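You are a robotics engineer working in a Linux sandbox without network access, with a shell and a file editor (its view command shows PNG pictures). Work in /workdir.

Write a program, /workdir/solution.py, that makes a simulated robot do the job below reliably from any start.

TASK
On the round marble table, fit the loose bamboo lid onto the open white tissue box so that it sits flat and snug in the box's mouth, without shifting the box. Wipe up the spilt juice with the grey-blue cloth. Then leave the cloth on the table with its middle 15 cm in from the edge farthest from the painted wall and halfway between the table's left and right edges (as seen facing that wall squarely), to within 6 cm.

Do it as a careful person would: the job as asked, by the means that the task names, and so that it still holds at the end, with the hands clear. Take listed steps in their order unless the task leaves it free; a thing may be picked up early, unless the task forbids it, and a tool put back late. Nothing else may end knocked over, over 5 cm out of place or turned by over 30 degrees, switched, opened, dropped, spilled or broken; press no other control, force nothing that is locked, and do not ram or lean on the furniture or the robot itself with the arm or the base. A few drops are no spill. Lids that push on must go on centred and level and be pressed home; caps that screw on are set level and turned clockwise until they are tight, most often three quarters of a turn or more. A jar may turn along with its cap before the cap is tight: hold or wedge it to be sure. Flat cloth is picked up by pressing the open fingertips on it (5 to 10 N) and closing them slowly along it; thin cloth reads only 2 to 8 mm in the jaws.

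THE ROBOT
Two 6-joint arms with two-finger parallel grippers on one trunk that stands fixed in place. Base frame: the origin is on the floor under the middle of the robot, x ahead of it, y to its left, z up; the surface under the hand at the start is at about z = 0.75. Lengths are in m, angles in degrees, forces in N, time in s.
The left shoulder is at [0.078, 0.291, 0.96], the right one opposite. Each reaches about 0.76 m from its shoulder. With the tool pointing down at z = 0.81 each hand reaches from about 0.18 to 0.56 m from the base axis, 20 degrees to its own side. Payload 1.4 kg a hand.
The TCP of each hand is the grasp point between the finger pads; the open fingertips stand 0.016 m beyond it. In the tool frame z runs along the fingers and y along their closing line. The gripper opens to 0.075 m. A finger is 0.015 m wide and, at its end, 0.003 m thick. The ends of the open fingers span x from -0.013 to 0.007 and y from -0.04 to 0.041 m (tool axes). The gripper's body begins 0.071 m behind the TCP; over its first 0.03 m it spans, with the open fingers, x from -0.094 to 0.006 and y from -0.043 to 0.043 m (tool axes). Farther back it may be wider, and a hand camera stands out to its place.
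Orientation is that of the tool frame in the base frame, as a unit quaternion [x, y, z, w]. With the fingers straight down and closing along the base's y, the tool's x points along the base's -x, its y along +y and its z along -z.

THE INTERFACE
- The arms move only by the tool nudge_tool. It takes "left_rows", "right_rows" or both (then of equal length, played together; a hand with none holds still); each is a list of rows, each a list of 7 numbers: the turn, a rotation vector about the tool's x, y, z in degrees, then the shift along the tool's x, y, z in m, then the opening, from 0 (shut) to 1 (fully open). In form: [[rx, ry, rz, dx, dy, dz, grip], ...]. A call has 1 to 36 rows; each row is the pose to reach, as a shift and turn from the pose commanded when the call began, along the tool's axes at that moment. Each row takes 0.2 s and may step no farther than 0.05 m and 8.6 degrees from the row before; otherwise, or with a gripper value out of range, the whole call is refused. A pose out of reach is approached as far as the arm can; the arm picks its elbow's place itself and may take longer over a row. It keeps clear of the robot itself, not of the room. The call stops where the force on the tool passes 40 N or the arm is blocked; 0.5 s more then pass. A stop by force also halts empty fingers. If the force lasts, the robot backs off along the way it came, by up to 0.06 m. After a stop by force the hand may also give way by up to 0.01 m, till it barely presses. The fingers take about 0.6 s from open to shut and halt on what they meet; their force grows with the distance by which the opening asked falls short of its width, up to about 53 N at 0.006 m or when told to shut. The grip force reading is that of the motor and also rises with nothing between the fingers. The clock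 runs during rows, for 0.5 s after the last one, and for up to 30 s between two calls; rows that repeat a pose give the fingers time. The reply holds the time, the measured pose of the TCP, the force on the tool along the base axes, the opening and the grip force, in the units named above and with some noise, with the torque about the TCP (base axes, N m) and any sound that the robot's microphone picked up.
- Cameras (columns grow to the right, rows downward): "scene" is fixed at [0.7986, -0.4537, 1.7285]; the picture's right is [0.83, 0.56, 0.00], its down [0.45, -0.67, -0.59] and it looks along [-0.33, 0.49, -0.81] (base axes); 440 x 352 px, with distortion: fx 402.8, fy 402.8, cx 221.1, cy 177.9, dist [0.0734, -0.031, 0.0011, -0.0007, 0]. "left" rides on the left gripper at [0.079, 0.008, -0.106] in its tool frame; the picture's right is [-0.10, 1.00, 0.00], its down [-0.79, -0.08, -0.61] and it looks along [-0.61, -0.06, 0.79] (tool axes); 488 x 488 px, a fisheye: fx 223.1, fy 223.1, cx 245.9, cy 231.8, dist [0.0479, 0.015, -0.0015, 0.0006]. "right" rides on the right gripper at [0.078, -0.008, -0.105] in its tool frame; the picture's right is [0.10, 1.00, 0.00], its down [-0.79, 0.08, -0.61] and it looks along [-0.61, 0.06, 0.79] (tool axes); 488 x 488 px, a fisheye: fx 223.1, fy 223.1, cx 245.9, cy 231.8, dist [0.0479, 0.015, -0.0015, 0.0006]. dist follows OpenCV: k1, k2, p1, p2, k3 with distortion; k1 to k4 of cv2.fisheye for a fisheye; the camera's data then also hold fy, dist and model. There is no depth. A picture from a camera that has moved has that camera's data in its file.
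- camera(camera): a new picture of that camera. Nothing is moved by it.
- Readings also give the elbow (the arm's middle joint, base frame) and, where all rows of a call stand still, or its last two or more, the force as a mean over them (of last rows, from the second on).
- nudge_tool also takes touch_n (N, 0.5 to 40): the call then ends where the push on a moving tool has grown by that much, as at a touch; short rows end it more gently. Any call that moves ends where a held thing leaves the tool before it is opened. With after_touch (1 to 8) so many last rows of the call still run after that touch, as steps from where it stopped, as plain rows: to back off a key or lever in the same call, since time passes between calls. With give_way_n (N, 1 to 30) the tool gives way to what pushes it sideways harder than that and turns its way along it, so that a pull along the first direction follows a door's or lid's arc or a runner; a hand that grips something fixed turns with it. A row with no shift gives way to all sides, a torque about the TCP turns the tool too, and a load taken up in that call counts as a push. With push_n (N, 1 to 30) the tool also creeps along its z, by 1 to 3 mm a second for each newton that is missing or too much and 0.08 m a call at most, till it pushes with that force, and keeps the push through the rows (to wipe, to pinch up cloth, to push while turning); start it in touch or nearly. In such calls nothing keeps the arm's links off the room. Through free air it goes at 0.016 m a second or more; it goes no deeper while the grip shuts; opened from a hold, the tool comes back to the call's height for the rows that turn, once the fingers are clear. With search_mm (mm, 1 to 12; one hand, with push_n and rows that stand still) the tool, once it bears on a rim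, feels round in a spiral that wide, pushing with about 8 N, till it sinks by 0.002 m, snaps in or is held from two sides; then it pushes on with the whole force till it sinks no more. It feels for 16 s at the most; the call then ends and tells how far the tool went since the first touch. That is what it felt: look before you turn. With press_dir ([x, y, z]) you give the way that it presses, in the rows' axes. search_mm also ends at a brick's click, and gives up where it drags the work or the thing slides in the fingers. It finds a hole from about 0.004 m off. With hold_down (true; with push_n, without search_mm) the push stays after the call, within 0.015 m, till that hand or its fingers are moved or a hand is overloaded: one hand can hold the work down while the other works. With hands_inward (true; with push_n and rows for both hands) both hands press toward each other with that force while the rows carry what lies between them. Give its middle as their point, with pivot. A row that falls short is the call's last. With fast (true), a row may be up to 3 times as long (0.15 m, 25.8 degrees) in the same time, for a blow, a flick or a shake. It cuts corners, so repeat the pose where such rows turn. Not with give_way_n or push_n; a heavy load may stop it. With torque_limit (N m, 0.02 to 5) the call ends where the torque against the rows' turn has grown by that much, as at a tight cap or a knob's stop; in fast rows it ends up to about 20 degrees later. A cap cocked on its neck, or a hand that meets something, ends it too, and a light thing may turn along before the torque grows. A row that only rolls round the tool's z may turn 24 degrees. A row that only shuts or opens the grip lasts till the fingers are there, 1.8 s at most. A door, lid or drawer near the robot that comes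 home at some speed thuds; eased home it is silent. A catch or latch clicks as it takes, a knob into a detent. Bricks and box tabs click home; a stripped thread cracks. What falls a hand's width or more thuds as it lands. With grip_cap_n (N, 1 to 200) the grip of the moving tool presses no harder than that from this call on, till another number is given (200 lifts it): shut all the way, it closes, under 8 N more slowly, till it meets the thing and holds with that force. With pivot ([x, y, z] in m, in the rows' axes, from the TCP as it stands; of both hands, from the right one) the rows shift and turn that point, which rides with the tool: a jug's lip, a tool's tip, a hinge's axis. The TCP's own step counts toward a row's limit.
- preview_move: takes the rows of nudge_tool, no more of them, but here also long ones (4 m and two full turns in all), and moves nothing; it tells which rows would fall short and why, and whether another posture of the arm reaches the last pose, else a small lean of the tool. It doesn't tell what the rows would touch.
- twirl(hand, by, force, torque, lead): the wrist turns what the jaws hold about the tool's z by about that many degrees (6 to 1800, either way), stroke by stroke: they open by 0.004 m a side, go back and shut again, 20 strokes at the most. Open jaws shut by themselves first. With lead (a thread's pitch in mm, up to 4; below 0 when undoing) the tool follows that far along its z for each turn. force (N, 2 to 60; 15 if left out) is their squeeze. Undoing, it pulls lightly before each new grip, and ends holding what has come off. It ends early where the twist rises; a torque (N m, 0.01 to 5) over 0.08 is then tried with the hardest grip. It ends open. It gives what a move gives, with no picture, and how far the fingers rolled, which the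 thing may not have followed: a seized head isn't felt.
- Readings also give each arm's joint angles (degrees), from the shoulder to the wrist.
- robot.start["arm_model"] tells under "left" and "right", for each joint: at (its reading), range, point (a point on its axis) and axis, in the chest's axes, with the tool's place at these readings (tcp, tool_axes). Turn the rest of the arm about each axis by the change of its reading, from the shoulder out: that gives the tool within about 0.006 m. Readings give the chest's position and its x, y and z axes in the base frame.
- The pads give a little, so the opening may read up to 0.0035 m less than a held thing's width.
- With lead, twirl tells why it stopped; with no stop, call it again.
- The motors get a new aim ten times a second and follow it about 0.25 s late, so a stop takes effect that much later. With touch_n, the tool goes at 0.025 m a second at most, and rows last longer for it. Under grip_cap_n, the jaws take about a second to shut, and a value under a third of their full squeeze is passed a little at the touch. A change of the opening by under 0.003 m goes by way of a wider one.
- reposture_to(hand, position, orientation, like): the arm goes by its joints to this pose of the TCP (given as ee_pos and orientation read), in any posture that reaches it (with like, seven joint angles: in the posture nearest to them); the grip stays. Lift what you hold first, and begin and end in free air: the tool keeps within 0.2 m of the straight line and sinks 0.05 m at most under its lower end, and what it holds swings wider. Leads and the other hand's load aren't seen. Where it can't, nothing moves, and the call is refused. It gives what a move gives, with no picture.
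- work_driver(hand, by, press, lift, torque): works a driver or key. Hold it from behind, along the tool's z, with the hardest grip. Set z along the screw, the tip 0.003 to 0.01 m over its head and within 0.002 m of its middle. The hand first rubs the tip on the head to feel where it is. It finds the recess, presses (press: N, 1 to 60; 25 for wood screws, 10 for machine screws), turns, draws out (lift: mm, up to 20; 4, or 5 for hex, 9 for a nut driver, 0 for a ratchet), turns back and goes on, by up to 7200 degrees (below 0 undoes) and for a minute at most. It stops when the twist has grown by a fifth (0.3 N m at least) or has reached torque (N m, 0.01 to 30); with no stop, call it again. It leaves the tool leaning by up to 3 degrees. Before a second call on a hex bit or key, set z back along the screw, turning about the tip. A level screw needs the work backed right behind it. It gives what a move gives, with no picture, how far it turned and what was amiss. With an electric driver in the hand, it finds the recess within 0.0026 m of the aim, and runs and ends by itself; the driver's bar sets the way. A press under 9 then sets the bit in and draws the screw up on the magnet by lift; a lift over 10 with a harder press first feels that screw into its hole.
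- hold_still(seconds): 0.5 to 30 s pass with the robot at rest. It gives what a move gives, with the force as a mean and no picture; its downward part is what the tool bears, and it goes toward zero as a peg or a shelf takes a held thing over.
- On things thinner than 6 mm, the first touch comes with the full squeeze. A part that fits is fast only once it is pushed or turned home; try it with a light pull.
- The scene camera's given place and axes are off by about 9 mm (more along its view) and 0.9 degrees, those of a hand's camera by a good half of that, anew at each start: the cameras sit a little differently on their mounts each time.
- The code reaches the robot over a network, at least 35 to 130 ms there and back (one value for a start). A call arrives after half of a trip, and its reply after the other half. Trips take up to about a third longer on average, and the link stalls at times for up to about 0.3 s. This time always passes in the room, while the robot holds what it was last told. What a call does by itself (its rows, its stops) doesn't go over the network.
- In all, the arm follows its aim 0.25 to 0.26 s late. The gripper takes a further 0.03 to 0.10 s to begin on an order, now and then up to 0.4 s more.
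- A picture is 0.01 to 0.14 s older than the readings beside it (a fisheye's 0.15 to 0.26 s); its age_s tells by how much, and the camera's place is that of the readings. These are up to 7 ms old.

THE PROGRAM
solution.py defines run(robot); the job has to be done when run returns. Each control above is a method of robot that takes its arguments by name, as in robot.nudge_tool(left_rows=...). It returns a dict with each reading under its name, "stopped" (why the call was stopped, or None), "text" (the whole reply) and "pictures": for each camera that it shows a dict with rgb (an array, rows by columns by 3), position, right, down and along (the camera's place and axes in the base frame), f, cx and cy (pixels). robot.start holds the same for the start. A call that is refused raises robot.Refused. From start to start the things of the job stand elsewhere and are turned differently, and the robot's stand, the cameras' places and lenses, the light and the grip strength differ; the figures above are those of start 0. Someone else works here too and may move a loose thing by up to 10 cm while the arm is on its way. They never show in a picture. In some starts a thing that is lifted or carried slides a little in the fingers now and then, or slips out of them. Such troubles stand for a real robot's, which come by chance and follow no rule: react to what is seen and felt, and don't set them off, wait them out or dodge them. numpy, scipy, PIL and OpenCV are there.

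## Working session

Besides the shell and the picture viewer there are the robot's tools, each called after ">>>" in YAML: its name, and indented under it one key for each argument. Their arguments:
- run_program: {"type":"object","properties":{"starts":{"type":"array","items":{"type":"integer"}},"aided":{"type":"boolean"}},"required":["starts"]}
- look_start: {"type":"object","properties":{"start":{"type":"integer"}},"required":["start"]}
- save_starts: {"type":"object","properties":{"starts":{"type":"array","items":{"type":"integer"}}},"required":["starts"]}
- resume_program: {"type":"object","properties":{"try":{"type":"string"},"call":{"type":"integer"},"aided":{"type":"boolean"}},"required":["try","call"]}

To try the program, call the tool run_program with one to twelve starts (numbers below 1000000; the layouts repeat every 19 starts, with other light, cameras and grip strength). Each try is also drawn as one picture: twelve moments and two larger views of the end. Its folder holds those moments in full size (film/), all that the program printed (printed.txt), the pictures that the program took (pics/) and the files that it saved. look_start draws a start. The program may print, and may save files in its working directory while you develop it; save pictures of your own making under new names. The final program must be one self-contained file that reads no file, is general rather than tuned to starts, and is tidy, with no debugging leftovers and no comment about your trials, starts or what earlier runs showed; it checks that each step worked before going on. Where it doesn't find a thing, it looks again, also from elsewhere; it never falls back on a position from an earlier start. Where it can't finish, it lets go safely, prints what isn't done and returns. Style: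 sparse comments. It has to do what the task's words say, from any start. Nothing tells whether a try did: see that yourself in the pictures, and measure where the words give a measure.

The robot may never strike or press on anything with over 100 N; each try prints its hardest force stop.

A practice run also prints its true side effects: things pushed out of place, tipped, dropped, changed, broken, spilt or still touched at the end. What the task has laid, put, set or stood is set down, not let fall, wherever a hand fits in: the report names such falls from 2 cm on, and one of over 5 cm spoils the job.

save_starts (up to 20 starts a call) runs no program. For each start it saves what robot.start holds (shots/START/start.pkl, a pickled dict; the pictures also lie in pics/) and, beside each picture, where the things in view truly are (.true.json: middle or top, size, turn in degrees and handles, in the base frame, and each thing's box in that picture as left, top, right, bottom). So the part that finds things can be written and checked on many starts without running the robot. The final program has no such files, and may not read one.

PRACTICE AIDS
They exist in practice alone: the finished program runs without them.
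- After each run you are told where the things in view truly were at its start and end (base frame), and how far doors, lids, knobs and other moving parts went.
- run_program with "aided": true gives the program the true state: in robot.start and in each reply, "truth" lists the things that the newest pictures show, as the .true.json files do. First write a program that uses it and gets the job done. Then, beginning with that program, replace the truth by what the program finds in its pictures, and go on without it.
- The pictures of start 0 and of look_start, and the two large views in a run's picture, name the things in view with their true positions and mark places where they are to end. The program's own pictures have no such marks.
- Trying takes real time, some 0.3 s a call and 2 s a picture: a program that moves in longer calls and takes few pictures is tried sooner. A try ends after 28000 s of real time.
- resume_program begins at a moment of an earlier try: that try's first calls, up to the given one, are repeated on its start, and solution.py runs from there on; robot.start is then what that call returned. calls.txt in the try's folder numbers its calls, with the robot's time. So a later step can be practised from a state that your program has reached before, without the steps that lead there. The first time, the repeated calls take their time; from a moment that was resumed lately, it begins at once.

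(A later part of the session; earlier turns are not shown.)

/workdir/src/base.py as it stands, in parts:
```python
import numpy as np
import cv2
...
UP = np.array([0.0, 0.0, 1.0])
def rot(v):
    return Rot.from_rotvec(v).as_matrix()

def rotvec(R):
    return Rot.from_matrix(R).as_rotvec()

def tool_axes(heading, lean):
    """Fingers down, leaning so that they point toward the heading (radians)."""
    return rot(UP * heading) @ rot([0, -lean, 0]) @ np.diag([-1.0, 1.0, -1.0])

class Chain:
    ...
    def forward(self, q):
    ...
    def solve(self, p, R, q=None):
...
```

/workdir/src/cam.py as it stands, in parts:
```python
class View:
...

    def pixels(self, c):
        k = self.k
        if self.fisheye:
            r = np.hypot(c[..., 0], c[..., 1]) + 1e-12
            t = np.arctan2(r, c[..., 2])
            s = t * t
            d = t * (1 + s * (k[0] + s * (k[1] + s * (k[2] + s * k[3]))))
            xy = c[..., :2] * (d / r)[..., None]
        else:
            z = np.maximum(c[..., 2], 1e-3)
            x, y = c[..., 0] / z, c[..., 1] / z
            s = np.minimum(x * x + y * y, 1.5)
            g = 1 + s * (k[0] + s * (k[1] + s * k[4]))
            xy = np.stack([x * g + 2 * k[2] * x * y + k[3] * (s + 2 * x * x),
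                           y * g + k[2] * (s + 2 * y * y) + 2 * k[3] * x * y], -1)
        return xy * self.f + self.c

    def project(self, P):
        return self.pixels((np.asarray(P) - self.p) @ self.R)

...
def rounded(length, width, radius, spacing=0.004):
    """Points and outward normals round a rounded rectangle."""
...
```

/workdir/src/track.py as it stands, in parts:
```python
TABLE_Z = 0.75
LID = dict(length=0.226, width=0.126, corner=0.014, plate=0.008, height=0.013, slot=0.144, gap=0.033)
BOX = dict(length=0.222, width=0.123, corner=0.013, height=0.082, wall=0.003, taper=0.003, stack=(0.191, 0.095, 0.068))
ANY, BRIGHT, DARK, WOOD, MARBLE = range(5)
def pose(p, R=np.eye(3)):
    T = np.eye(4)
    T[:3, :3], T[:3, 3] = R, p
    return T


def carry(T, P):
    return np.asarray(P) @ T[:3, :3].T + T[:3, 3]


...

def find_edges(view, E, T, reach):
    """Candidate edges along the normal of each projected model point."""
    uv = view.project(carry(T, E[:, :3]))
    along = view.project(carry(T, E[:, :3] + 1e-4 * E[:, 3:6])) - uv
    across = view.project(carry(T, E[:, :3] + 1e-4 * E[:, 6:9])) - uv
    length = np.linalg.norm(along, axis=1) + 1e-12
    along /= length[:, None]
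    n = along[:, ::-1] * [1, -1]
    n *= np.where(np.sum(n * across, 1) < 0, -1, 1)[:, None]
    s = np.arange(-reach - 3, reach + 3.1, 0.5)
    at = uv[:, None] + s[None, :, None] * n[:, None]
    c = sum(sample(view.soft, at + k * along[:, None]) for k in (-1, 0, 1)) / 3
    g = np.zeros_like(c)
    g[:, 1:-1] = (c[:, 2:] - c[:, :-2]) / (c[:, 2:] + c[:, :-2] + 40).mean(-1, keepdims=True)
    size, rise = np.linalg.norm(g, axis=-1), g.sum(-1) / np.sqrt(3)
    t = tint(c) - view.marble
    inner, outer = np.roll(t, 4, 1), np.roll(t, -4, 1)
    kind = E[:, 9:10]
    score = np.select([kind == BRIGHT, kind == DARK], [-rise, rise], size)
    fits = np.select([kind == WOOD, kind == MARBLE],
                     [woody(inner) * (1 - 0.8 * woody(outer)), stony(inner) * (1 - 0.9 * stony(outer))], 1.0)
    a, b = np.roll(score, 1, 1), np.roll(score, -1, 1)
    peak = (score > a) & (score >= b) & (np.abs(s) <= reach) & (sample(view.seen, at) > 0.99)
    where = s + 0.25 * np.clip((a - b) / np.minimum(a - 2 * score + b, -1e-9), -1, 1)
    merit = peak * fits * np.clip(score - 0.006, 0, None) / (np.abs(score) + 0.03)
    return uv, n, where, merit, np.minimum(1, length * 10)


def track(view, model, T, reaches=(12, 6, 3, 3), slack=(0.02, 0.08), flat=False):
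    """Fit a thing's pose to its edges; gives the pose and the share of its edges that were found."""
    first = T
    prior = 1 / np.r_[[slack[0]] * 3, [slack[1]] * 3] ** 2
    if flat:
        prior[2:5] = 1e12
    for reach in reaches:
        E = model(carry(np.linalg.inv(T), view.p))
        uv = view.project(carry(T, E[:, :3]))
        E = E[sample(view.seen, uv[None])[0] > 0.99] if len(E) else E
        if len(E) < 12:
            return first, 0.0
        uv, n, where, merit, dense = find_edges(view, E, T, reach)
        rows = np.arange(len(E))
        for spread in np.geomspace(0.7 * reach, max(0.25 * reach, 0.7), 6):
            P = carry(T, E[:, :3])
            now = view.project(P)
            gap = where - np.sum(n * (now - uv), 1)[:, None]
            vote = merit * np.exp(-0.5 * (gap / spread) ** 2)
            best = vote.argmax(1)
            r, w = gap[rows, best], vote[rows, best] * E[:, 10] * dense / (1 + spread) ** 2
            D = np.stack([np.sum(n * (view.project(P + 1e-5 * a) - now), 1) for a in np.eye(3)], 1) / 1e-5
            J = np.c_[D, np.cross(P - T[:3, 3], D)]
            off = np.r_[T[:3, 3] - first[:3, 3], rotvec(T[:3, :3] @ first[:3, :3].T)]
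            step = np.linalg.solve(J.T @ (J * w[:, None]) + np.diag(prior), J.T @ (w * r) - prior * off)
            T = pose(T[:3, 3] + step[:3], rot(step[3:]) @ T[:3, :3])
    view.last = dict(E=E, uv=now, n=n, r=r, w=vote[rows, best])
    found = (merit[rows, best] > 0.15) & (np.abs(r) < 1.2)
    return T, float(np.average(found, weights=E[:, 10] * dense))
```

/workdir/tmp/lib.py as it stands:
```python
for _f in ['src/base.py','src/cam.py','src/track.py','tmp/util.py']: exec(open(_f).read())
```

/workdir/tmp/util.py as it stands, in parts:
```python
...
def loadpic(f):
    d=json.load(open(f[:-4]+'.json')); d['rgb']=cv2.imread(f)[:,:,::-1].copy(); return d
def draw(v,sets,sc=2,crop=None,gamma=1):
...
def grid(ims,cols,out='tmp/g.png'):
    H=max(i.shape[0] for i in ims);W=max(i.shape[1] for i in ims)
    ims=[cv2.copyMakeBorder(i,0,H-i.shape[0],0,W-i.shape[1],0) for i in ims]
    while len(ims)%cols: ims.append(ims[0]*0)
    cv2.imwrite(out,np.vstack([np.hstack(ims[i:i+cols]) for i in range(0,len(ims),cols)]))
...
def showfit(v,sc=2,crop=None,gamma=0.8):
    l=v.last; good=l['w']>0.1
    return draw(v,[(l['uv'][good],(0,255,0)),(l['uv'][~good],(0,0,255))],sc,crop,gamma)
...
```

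View /workdir/tmp/m0.png

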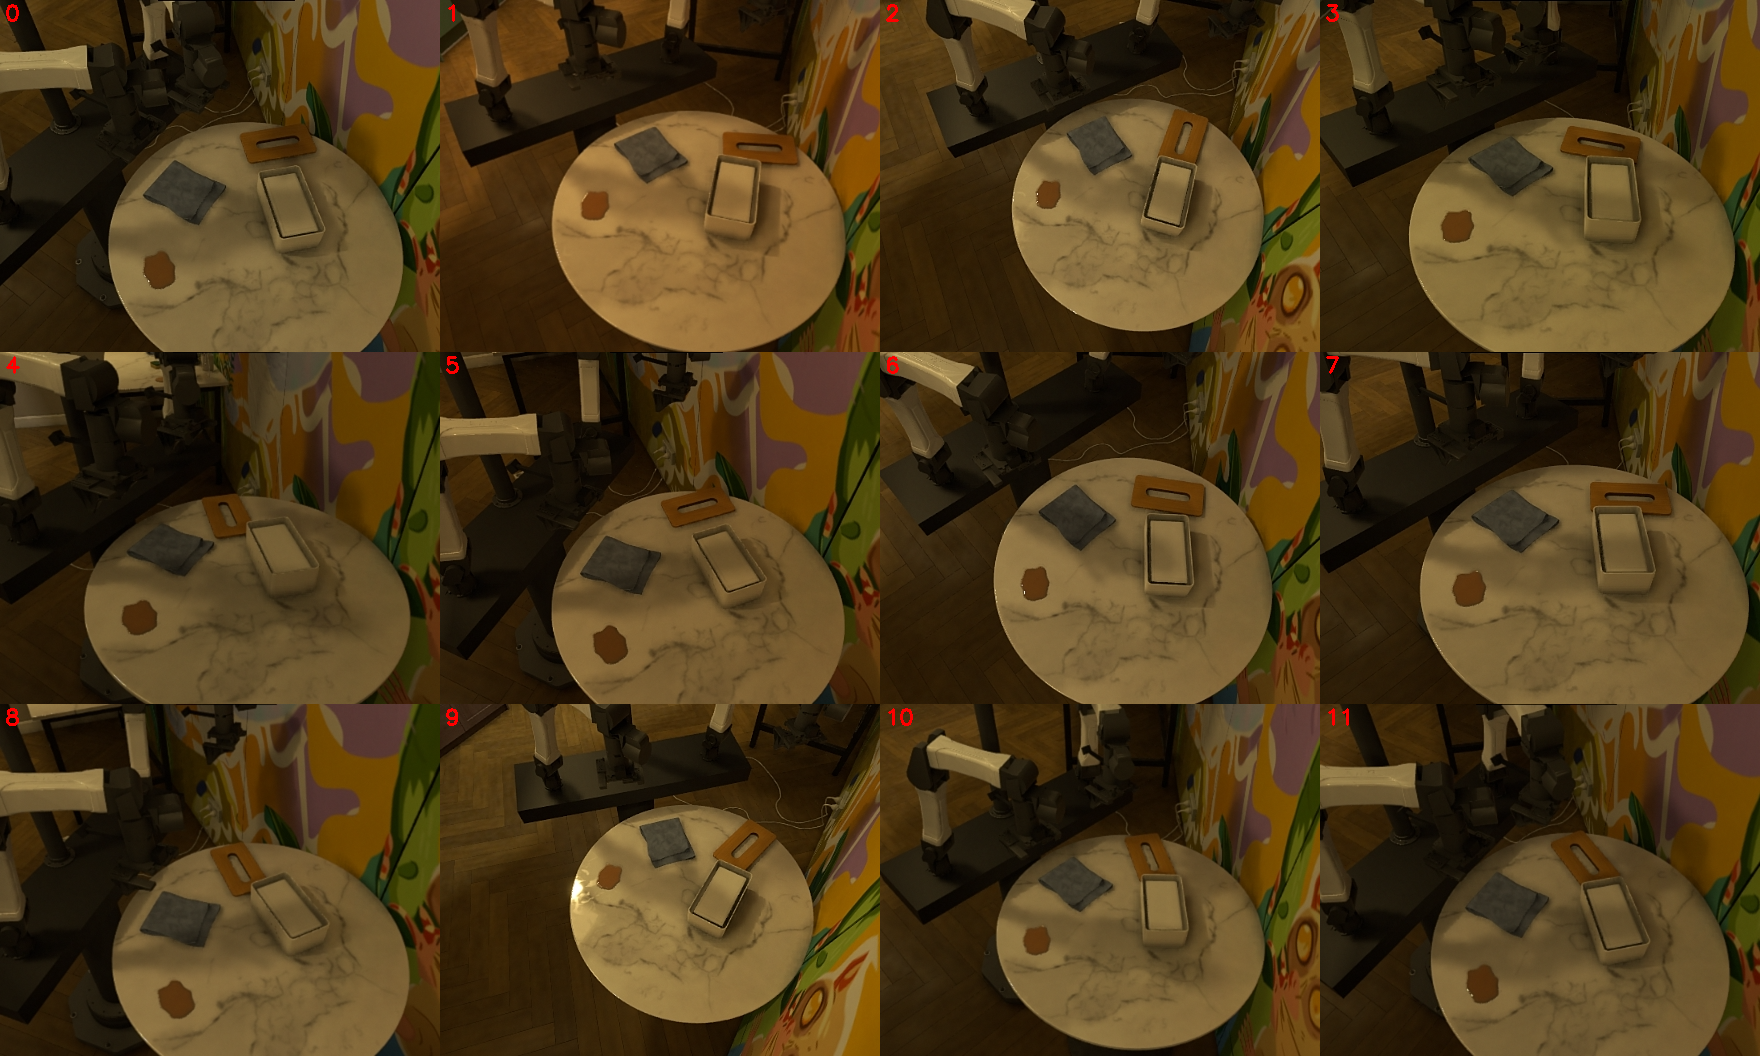

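```bash
cd /workdir; python - <<'E'
import re
s=open('src/track.py').read()
s=s.replace('LID = dict(length=0.226, width=0.126, corner=0.014, plate=0.008, height=0.013, slot=0.144, gap=0.033)','LID = dict(length=0.226, width=0.126, corner=0.0132, plate=0.008, height=0.013, slot=0.144, gap=0.0338)')
s=s.replace('BOX = dict(length=0.222, width=0.123, corner=0.013, height=0.082, wall=0.003, taper=0.003, stack=(0.191, 0.095, 0.068))','BOX = dict(length=0.2224, width=0.1234, corner=0.0142, height=0.082, wall=0.003, taper=0.004)')
s=s.replace('''def find_edges(view''','''def lid_outline(T):
    P = rounded(LID["length"], LID["width"], LID["corner"], 0.006)[0]
    return carry(T, np.r_[P, P - UP * LID["plate"], P * [0.95, 0.91, 1] - UP * LID["height"]])


def box_outline(T):
    P = rounded(BOX["length"], BOX["width"], BOX["corner"], 0.006)[0]
    return carry(T, np.r_[P, P - UP * BOX["height"]])


def find_edges(view''')
s=s.replace('''    view.last = dict(E=E, uv=now, n=n, r=r, w=vote[rows, best])''','''    view.last = dict(E=E, uv=now, n=n, r=r, w=vote[rows, best], info=J.T @ (J * w[:, None]))''')
open('src/track.py','w').write(s)
s=open('src/cam.py').read()
s=s.replace('''    def pixels(self, c):''','''    def without(self, points, margin=2):
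        """The same view, blind where a convex thing with these points covers it."""
        other = copy.copy(self)
        hull = cv2.convexHull(np.round(np.clip(self.project(points), -3000, 3000)).astype(np.int32))
        cover = cv2.fillConvexPoly(np.zeros(self.seen.shape, np.uint8), hull, 1)
        other.seen = self.seen * (cv2.dilate(cover, np.ones((2 * margin + 1,) * 2, np.uint8)) == 0)
        return other

    def pixels(self, c):''')
open('src/cam.py','w').write(s)
s=open('src/base.py').read()
s=s.replace('import numpy as np','import copy\nimport numpy as np')
open('src/base.py','w').write(s)
E
cat > src/arm.py <<'E'


class Arm:
    def __init__(self, robot, side):
        self.robot, self.side = robot, side
        self.chain = Chain(robot.start["arm_model"][side], np.array(robot.start["chest position"]))
        self.read(robot.start)
        self.aim, self.grip = self.pose, 1.0

    def read(self, reply):
        get = lambda name: reply[f"{self.side}_{name}"]
        self.pose = pose(get("ee_pos"), Rot.from_quat(get("orientation")).as_matrix())
        self.joints = get("joint angles")
        self.q = np.radians(self.joints)[self.chain.use]
        self.opening = get("opening")
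        self.force = np.array(reply.get(f"{self.side}_mean force", get("contact_force")))
        self.reply = reply

    def move(self, *targets, step=0.03, grip=None, rest=1, **options):
        """Straight lines through the targets; tells whether all of the way was made."""
        self.grip = self.grip if grip is None else grip
        path = [self.aim]
        for T in targets:
            path += between(path[-1], T, step)
        path = (path[1:] or path) + [path[-1]] * rest
        for i in range(0, len(path), 36):
            steps = [np.linalg.inv(self.aim) @ T for T in path[i:i + 36]]
            rows = [np.r_[np.degrees(rotvec(D[:3, :3])), D[:3, 3], self.grip].tolist() for D in steps]
            reply = self.robot.nudge_tool(**{f"{self.side}_rows": rows}, **options)
            self.read(reply)
            self.aim = path[i + len(rows) - 1]
            trace(self, reply)
            if reply["stopped"] or "out of reach" in reply["text"]:
                self.aim = self.pose
                return False
        return True

    def swing(self, T, q=None):
        """Through free air by the joints."""
        q = self.chain.solve(T[:3, 3], T[:3, :3], self.q if q is None else q)[0]
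        like = np.array(self.joints, float)
        like[self.chain.use] = np.degrees(q)
        reply = self.robot.reposture_to(hand=self.side, position=T[:3, 3].tolist(),
                                        orientation=Rot.from_matrix(T[:3, :3]).as_quat().tolist(), like=like.tolist())
        self.read(reply)
        self.aim = self.pose if reply["stopped"] else T
        trace(self, reply)

    def look(self):
        return look(self.robot, self.side)


def look(robot, camera):
    reply = robot.camera(camera=camera)
    trace_look(camera, reply)
    return View(reply["pictures"][camera])


def between(A, B, step):
    shift, turn = B[:3, 3] - A[:3, 3], rotvec(B[:3, :3] @ A[:3, :3].T)
    n = int(np.ceil(max(np.linalg.norm(shift) / step, np.linalg.norm(turn) / min(0.13, 5 * step), 1e-6)))
    return [pose(A[:3, 3] + shift * k / n, rot(turn * k / n) @ A[:3, :3]) for k in range(1, n + 1)]


def shifted(T, shift):
    return pose(T[:3, 3] + shift, T[:3, :3])


def heading(T):
    return np.arctan2(T[1, 0], T[0, 0])


def level(p, yaw):
    return pose(p, rot(UP * yaw))
E
cat > src/dbg.py <<'E'


np.set_printoptions(precision=4, suppress=True, linewidth=200)
TRUTH = {}
CALLS = [0]
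def trace(arm, r):
    CALLS[0] += 1
    extra = [l for l in r['text'].split('\n') if not l.startswith(('left_', 'right_', 'chest', 'time')) and 'joints allow' not in l and l.strip()]
    print('#%d t%.0f' % (CALLS[0], r['time']), arm.side[0], arm.pose[:3, 3].round(4), 'err', ((arm.pose[:3, 3] - arm.aim[:3, 3]) * 1000).round(1), np.degrees(rotvec(arm.pose[:3, :3] @ arm.aim[:3, :3].T)).round(1),
          'F', arm.force.round(1), 'op', arm.opening, r['stopped'] or '', ' | '.join(extra)[:300])
def trace_look(c, r):
    CALLS[0] += 1
    TRUTH.update({t['name']: t for t in r.get('truth', [])})
    print('#%d look' % CALLS[0], c, [(t['name'][:5], t['centre'], t.get('yaw'), t.get('tilt'), t.get('foot_top_z', t.get('top_z'))) for t in r.get('truth', []) if t['name'] in ('bamboo lid', 'tissue box', 'microfibre cloth')])
def desc(T):
    return '%s yaw %.2f tilt %s' % ((T[:3, 3] * 1000).round(1), np.degrees(heading(T)), np.degrees(T[:2, 2]).round(2))
E
cat > src/exp5.py <<'E'
def run(robot):
    TRUTH.update({t['name']:t for t in robot.start['truth']})
    L=Arm(robot,'left'); Rr=Arm(robot,'right')
    Rr.swing(pose([0.3,-0.25,1.0],tool_axes(0,0)))
    G=pose([-0.035,-0.039,0.004],tool_axes(0,np.radians(35)))
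    def tl():
        t=TRUTH['bamboo lid']; return level([*t['centre'][:2],0.763],np.radians((t['yaw']+90)%180-90))
    for k in range(4):
        for h in [0.06,0.04]:
            L.move(shifted(tl()@G,UP*h),grip=1); v=L.look()
        T,sh=track(v,lid_edges,tl(),(20,16,8,4,3,3)); print('lid',desc(T),sh)
        L.move(shifted(tl()@G,-UP*0.01),step=0.01)
        L.move(grip=0,rest=5)
        L.move(shifted(L.aim,UP*0.17),step=0.02)
        if L.opening>0.02: break
    box=level([*TRUTH['tissue box']['centre'][:2],0.832],np.radians(-45))
    L.move(shifted(box@G,UP*0.07))
    held=np.linalg.inv(G); B=box
    dq=np.radians([0.8,-2.0,-3.0,3.0,1.2,1.2])
    def approach(T,*more,**kw):
        q,_=L.chain.solve(T[:3,3],T[:3,:3],L.q); a=L.chain.forward(q); b=L.chain.forward(q+dq)
        L.move(pose(T[:3,3]+b[0]-a[0],b[1]@a[1].T@T[:3,:3]),rest=0)
        L.move(T,*more,step=0.004,**kw)
    for h in [0.045,0.045,0.03,0.022,0.022,0.022]:
        v=L.look()
        T,s1=track(v,lid_edges,L.pose@held,(20,16,8,4,3,3)); held=np.linalg.inv(L.pose)@T
        B,s2=track(v.without(lid_outline(T)),box_edges,B,(20,16,8,4,3,3) if B is box else (8,4,3,3))
        rel=np.linalg.inv(B)@T
        print('   REL',desc(rel),round(s1,2),round(s2,2),'B',desc(B),'held',held[:3,3])
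        now=level(B[:3,3],heading(B))@rel
        want=level(B[:3,3]+UP*h,heading(B))
        D=want@np.linalg.inv(now)
        approach(D@L.aim)
    v=L.look()
    T,s1=track(v,lid_edges,L.pose@held,(8,4,3,3)); B,s2=track(v.without(lid_outline(T)),box_edges,B,(8,4,3,3)); print('   REL',desc(np.linalg.inv(B)@T),s1,s2)
    for k in range(5):
        L.move(shifted(L.aim,-UP*0.008),step=0.004); v=L.look()
        T,s1=track(v,lid_edges,L.pose@held,(8,4,3,3)); B,s2=track(v.without(lid_outline(T)),box_edges,B,(8,4,3,3)); print('   REL',desc(np.linalg.inv(B)@T),s1,s2)
    L.move(grip=0.83,rest=4); L.look()
    L.move(shifted(L.aim,UP*0.08),step=0.01); L.look(); look(robot,'scene')
E
cat > tmp/mk.sh <<'E'
#!/bin/bash
cd /workdir; cat src/base.py src/cam.py src/track.py src/arm.py src/dbg.py "$@" > solution.py
E
chmod +x tmp/mk.sh; tmp/mk.sh src/exp5.py
```

```text
(no output)
```

>>> run_program:
  starts: [0]
  aided: true

```text
start 0: the program ran to its end; ended at 50 s after 43 calls; force stops 0; side effects: none; picture: runs/010_start0/film.png
truly, at the start (base frame, m): bamboo lid middle [0.479, 0.371, 0.756], turned 46.0 degrees; mouth top [0.63, 0.148, 0.827], turned -45.0 degrees; microfibre cloth middle [0.338, 0.052, 0.757], its own corners [[0.42, -0.021, 0.772], [0.443, -0.016, 0.753], [0.441, -0.018, 0.757], [0.416, -0.021, 0.757]], 26% lying open; round marble table top [0.568, 0.073, 0.75], turned -45.0 degrees; tissue middle [0.628, 0.146, 0.818], its own corners [[0.532, 0.182, 0.818], [0.665, 0.051, 0.818], [0.665, 0.051, 0.819], [0.532, 0.182, 0.819]], 55% lying open; tissue stack middle [0.63, 0.148, 0.786], turned -45.0 degrees; tissue box middle [0.63, 0.148, 0.791], turned -45.0 degrees
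truly, at the end (base frame, m): bamboo lid middle [0.662, 0.153, 0.838], turned -45.0 degrees; mouth top [0.643, 0.144, 0.827], turned -44.0 degrees; microfibre cloth middle [0.338, 0.052, 0.757], its own corners [[0.42, -0.021, 0.772], [0.443, -0.016, 0.753], [0.441, -0.018, 0.757], [0.416, -0.021, 0.757]], 26% lying open; round marble table top [0.568, 0.073, 0.75], turned -45.0 degrees; tissue middle [0.637, 0.143, 0.818], its own corners [[0.541, 0.176, 0.818], [0.677, 0.049, 0.818], [0.677, 0.049, 0.819], [0.541, 0.176, 0.819]], 54% lying open; tissue stack middle [0.643, 0.144, 0.786], turned -44.0 degrees; tissue box middle [0.643, 0.144, 0.791], turned -44.0 degrees
[0.831, 0.846]), ('micro', [0.338, 0.052, 0.757], None, None, 0.778), ('tissu', [0.631, 0.147, 0.791], -44.0, 0, [0.75, 0.832])]
   REL [ 3.2  3.5 21.9] yaw 0.37 tilt [-2.4  -1.69] 0.7931726931715807 0.4030210901657018
#31 t40 l [0.5959 0.1526 0.8502] err [ 0.5 -0.9 16.2] [-0.4 -0.3  0.3] F [-0.5 -0.5  5. ] op 0.0458  
#32 look left [('bambo', [0.651, 0.156, 0.838], -45.0, 1, [0.83, 0.846]), ('micro', [0.338, 0.052, 0.757], None, None, 0.778), ('tissu', [0.631, 0.147, 0.791], -44.0, 0, [0.75, 0.832])]
   REL [ 4.2  3.3 20.1] yaw 0.77 tilt [-1.96 -2.28] 0.7812527837048809 0.4260379752641955
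#33 t42 l [0.5989 0.1521 0.849 ] err [ 3.5 -1.4 23. ] [-0.3 -1.3  0.1] F [-0.4  1.1  6.8] op 0.0458  
#34 look left [('bambo', [0.655, 0.156, 0.838], -45.0, 2, [0.829, 0.848]), ('micro', [0.338, 0.052, 0.757], None, None, 0.778), ('tissu', [0.634, 0.146, 0.791], -44.0, 0, [0.75, 0.832])]
   REL [13.1  3.2  6. ] yaw 2.72 tilt [ 0.53 -5.97] 0.7713612009703795 0.6112719987349525
#35 t43 l [0.6031 0.1524 0.8473] err [ 7.7 -1.1 29.3] [-0.4 -2.7  0.2] F [-2.5  0.5  7.6] op 0.0458  
#36 look left [('bambo', [0.659, 0.155, 0.838], -45.0, 3, [0.826, 0.849]), ('micro', [0.338, 0.052, 0.757], None, None, 0.778), ('tissu', [0.638, 0.146, 0.791], -44.0, 0, [0.75, 0.832])]
   REL [14.3  8.   3.7] yaw 2.08 tilt [ 0.77 -6.37] 0.7972957354096899 0.41982812811980136
#37 t45 l [0.6107 0.1508 0.845 ] err [15.3 -2.7 35. ] [-0.5 -4.5  0.2] F [-4.1  0.3  6.8] op 0.0458  
#38 look left [('bambo', [0.667, 0.154, 0.838], -45.0, 5, [0.823, 0.852]), ('micro', [0.338, 0.052, 0.757], None, None, 0.778), ('tissu', [0.647, 0.145, 0.791], -44.0, 0, [0.75, 0.832])]
   REL [16.4 15.4  7.9] yaw -0.39 tilt [-2.61 -5.51] 0.8333646848700368 0.6905383701294862
#39 t47 l [0.6085 0.1516 0.8337] err [13.1 -1.9 23.7] [-0.3 -3.8  0.1] F [-0.9  0.1  4.8] op 0.062  
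#40 look left [('bambo', [0.667, 0.154, 0.838], -45.0, 5, [0.823, 0.852]), ('micro', [0.338, 0.052, 0.757], None, None, 0.778), ('tissu', [0.647, 0.145, 0.791], -44.0, 0, [0.75, 0.832])]
#41 t49 l [0.5934 0.156  0.8786] err [ -2.    2.5 -11.4] [0.7 1.  0.1] F [ 0.6  0.5 -3. ] op 0.062  
#42 look left [('bambo', [0.662, 0.153, 0.838], -45.0, 5, [0.823, 0.852]), ('micro', [0.338, 0.052, 0.757], None, None, 0.778), ('tissu', [0.643, 0.144, 0.791], -44.0, 0, [0.75, 0.832])]
#43 look scene [('bambo', [0.662, 0.153, 0.838], -45.0, 5, [0.823, 0.852]), ('micro', [0.338, 0.052, 0.757], None, None, 0.778), ('tissu', [0.643, 0.144, 0.791], -44.0, 0, [0.75, 0.832])]
```

```bash
cd /workdir; sed -e "s/('micro[^)]*), //" runs/010_start0/printed.txt | head -48 | cut -c1-230; ls runs/010_start0/pics/*.png
```

```text
#1 t1 r [ 0.3021 -0.2499  0.9997] err [ 2.1  0.1 -0.3] [-0.3  0.   0. ] F [4.1 1.4 2.4] op 0.0751  
#2 t4 l [0.4832 0.3173 0.8315] err [ 0.5 -1.4  4.5] [-0.3 -0.4 -0.8] F [-0.7 -0.9  2.5] op 0.075  
#3 look left [('bambo', [0.479, 0.371, 0.756], 46.0, 0, [0.75, 0.763]), ('tissu', [0.63, 0.148, 0.791], -45.0, 0, [0.75, 0.832])]
#4 t5 l [0.4841 0.317  0.8116] err [ 1.4 -1.7  4.6] [-0.3 -0.3 -0.9] F [ 0.3 -0.7  2.4] op 0.075  
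#5 look left [('bambo', [0.479, 0.371, 0.756], 46.0, 0, [0.75, 0.763]), ('tissu', [0.63, 0.148, 0.791], -45.0, 0, [0.75, 0.832])]
lid [489.8 374.  752.7] yaw 48.89 tilt [-1.56  1.49] 0.9600735260901292
#6 t8 l [0.4857 0.3167 0.767 ] err [ 3. -2. 10.] [-0.4 -0.5 -0.7] F [-2.1 -0.6  5.6] op 0.075  
#7 t10 l [0.486  0.3171 0.767 ] err [ 3.3 -1.6 10. ] [-0.4 -0.8 -0.4] F [-1.6 -0.8  4.9] op 0.0465  
#8 t12 l [0.4765 0.3174 0.9142] err [ -6.2  -1.3 -12.8] [-0.4  2.  -0.3] F [ 0.8  0.5 -3.8] op 0.0462  
#9 t16 l [0.5718 0.1495 0.901 ] err [-5.9  4.3 -5. ] [0.2 1.3 0.8] F [-6.5  1.3 -2.5] op 0.0463  
#10 look left [('bambo', [0.627, 0.154, 0.885], -45.0, 4, [0.87, 0.899]), ('tissu', [0.63, 0.148, 0.791], -45.0, 0, [0.75, 0.832])]
   REL [ -0.2 -15.6  50. ] yaw -1.34 tilt [4.62 1.95] 0.81 0.51 B [642. 153. 834.] yaw -42.01 tilt [-0.81  1.47] held [-0.0298  0.0364  0.0398]
#11 t17 l [0.5801 0.1517 0.9088] err [ -8.5   1.2 -18.4] [ 0.8  3.4 -0.3] F [11.9 -1.9 -0.1] op 0.0461  
#12 t19 l [0.5798 0.1563 0.8937] err [-6.8  0.3 -2.7] [0.5 1.5 0.6] F [-2.2 -0.2  1.1] op 0.0461  
#13 look left [('bambo', [0.635, 0.159, 0.882], -44.0, 2, [0.873, 0.891]), ('tissu', [0.63, 0.148, 0.791], -45.0, 0, [0.75, 0.832])]
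   REL [-0.7 -7.6 52. ] yaw -0.77 tilt [ 0.09 -0.21] 0.85 0.49 B [645.5 154.1 829.3] yaw -41.56 tilt [-0.45  1.33] held [-0.0295  0.0359  0.04  ]
#14 t20 l [0.5866 0.1555 0.9085] err [ -8.    0.5 -11.9] [ 0.2  2.3 -0. ] F [-10.8   1.1  -4.5] op 0.0459  
#15 t22 l [0.5845 0.161  0.8855] err [-7.6  0.4 -3.9] [0.6 1.7 0.8] F [ 1.5 -0.5  0. ] op 0.0458  
#16 look left [('bambo', [0.639, 0.164, 0.873], -43.0, 2, [0.865, 0.882]), ('tissu', [0.63, 0.148, 0.791], -45.0, 0, [0.75, 0.832])]
   REL [-3.2 -0.8 46.5] yaw -0.17 tilt [-0.05  0.6 ] 0.86 0.41 B [647.7 153.8 826.9] yaw -41.28 tilt [-0.62  0.67] held [-0.0297  0.0361  0.0397]
#17 t24 l [0.5883 0.1569 0.8912] err [-10.2   4.1 -12.5] [0.6 2.7 0.2] F [-7.6  2.7 -4. ] op 0.0458  
#18 t26 l [0.588  0.1599 0.8712] err [-6.8  1.1 -1.5] [0.4 1.7 0.4] F [-0.2 -0.2  0.1] op 0.0458  
#19 look left [('bambo', [0.643, 0.163, 0.859], -44.0, 2, [0.85, 0.868]), ('tissu', [0.63, 0.148, 0.791], -45.0, 0, [0.75, 0.832])]
   REL [-4.5  0.8 39.5] yaw -0.55 tilt [-1.28 -0.29] 0.82 0.42 B [650.6 151.2 819.3] yaw -40.99 tilt [0.42 0.2 ] held [-0.0294  0.0363  0.0401]
#20 t27 l [0.5947 0.1523 0.8796] err [-7.7  4.  -7.8] [0.4 1.8 0.1] F [-7.8  1.7 -2.6] op 0.0458  
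#21 t30 l [0.5912 0.155  0.8538] err [-6.8  0.4 -2.5] [0.3 1.6 0.5] F [-1.  -0.3 -0.2] op 0.0458  
#22 look left [('bambo', [0.646, 0.159, 0.841], -43.0, 2, [0.831, 0.851]), ('tissu', [0.63, 0.148, 0.791], -45.0, 0, [0.75, 0.832])]
   REL [-2.6  2.2 26.5] yaw 0.67 tilt [-1.72 -1.04] 0.78 0.44 B [650.7 147.4 814.2] yaw -41.78 tilt [2.23 0.05] held [-0.0297  0.0365  0.0399]
#23 t31 l [0.5945 0.1499 0.8778] err [-8.6  4.3 -7.1] [0.4 1.7 0.2] F [-8.3  2.8 -2. ] op 0.0458  
#24 t33 l [0.5948 0.1525 0.8564] err [-4.2  0.7  2.8] [0.2 0.9 0.4] F [-5.7  0.9 -0.3] op 0.0458  
#25 look left [('bambo', [0.65, 0.156, 0.842], -44.0, 2, [0.831, 0.854]), ('tissu', [0.63, 0.148, 0.791], -44.0, 0, [0.75, 0.832])]
   REL [ 3.6  1.6 26. ] yaw 0.30 tilt [ 0.01 -0.56] 0.79 0.5 B [649.9 148.3 816.1] yaw -42.07 tilt [1.92 0.54] held [-0.0299  0.0363  0.0399]
#26 t34 l [0.592  0.1512 0.8599] err [ -7.8   4.  -21.2] [ 0.6  3.  -0.1] F [ 5.7 -1.3 -3.6] op 0.0458  
#27 t37 l [0.5951 0.1525 0.8524] err [-0.3 -1.   2.4] [-0.2 -0.   0.4] F [ 0.9 -1.   1.3] op 0.0458  
#28 look left [('bambo', [0.65, 0.156, 0.839], -44.0, 1, [0.831, 0.847]), ('tissu', [0.631, 0.147, 0.791], -44.0, 0, [0.75, 0.832])]
   REL [ 4.  3. 22.] yaw 0.23 tilt [-1.65 -1.37] 0.7728549933570329 0.44427098057983805
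#29 t39 l [0.5957 0.1523 0.8507] err [ 0.3 -1.2  8.7] [-0.4 -0.2  0.2] F [ 1.9 -0.1  2.3] op 0.0458  
#30 look left [('bambo', [0.651, 0.156, 0.838], -45.0, 1, [0.831, 0.846]), ('tissu', [0.631, 0.147, 0.791], -44.0, 0, [0.75, 0.832])]
   REL [ 3.2  3.5 21.9] yaw 0.37 tilt [-2.4  -1.69] 0.7931726931715807 0.4030210901657018
#31 t40 l [0.5959 0.1526 0.8502] err [ 0.5 -0.9 16.2] [-0.4 -0.3  0.3] F [-0.5 -0.5  5. ] op 0.0458  
#32 look left [('bambo', [0.651, 0.156, 0.838], -45.0, 1, [0.83, 0.846]), ('tissu', [0.631, 0.147, 0.791], -44.0, 0, [0.75, 0.832])]
   REL [ 4.2  3.3 20.1] yaw 0.77 tilt [-1.96 -2.28] 0.7812527837048809 0.4260379752641955
#33 t42 l [0.5989 0.1521 0.849 ] err [ 3.5 -1.4 23. ] [-0.3 -1.3  0.1] F [-0.4  1.1  6.8] op 0.0458  
#34 look left [('bambo', [0.655, 0.156, 0.838], -45.0, 2, [0.829, 0.848]), ('tissu', [0.634, 0.146, 0.791], -44.0, 0, [0.75, 0.832])]
   REL [13.1  3.2  6. ] yaw 2.72 tilt [ 0.53 -5.97] 0.7713612009703795 0.6112719987349525
#35 t43 l [0.6031 0.1524 0.8473] err [ 7.7 -1.1 29.3] [-0.4 -2.7  0.2] F [-2.5  0.5  7.6] op 0.0458  
#36 look left [('bambo', [0.659, 0.155, 0.838], -45.0, 3, [0.826, 0.849]), ('tissu', [0.638, 0.146, 0.791], -44.0, 0, [0.75, 0.832])]
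   REL [14.3  8.   3.7] yaw 2.08 tilt [ 0.77 -6.37] 0.7972957354096899 0.41982812811980136
runs/010_start0/pics/000_left.png
runs/010_start0/pics/000_right.png
runs/010_start0/pics/000_scene.png
runs/010_start0/pics/003_left.png
runs/010_start0/pics/006_left.png
runs/010_start0/pics/012_left.png
runs/010_start0/pics/016_left.png
runs/010_start0/pics/019_left.png
runs/010_start0/pics/023_left.png
runs/010_start0/pics/026_left.png
runs/010_start0/pics/030_left.png
runs/010_start0/pics/033_left.png
runs/010_start0/pics/036_left.png
runs/010_start0/pics/038_left.png
runs/010_start0/pics/040_left.png
runs/010_start0/pics/042_left.png
runs/010_start0/pics/045_left.png
runs/010_start0/pics/047_left.png
runs/010_start0/pics/049_left.png
runs/010_start0/pics/050_scene.png
```

```bash
cd /workdir; cat > tmp/lib.py <<'E'
for _f in ['src/base.py','src/cam.py','src/track.py','src/arm.py','tmp/util.py']: exec(open(_f).read())
E
cat > tmp/a.py <<'E'
exec(open('tmp/lib.py').read())
ims=[]
for n,lp in [(12,[.627,.154,.891]),(16,[.635,.159,.888]),(26,[.646,.159,.847])]:
    v=View(loadpic(f'runs/010_start0/pics/{n:03d}_left.png'))
    T,s=track(v,lid_edges,level(lp,np.radians(-44)),(20,16,8,4,3,3)); a=v.last
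    w=v.without(lid_outline(T))
    B,s2=track(w,box_edges,level([.63,.148,.832],np.radians(-45)),(20,16,8,4,3,3)); print(desc(T),s,desc(B),s2)
    ims.append(showfit(w,2,(60,40,440,400),0.7))
    ims.append(draw(v,[],2,(60,40,440,400),0.7))
grid(ims[::2]+ims[1::2],3)
E
python tmp/a.py
```

```text
[0.6307 0.1427 0.8841] yaw -43.39 tilt [ 3.93 -0.18] 0.8067704902480646 [0.642 0.153 0.834] yaw -42.01 tilt [-0.81  1.47] 0.5122008281316552
[0.6395 0.15   0.8814] yaw -42.34 tilt [-0.52  1.11] 0.8544168279030976 [0.631  0.1511 0.8433] yaw -40.87 tilt [-1.34  0.98] 0.6088823091711185
[0.6513 0.1507 0.8407] yaw -41.07 tilt [0.26 0.42] 0.7803575780142628 [0.6339 0.1415 0.8276] yaw -42.59 tilt [1.34 1.99] 0.7871485679821918
```

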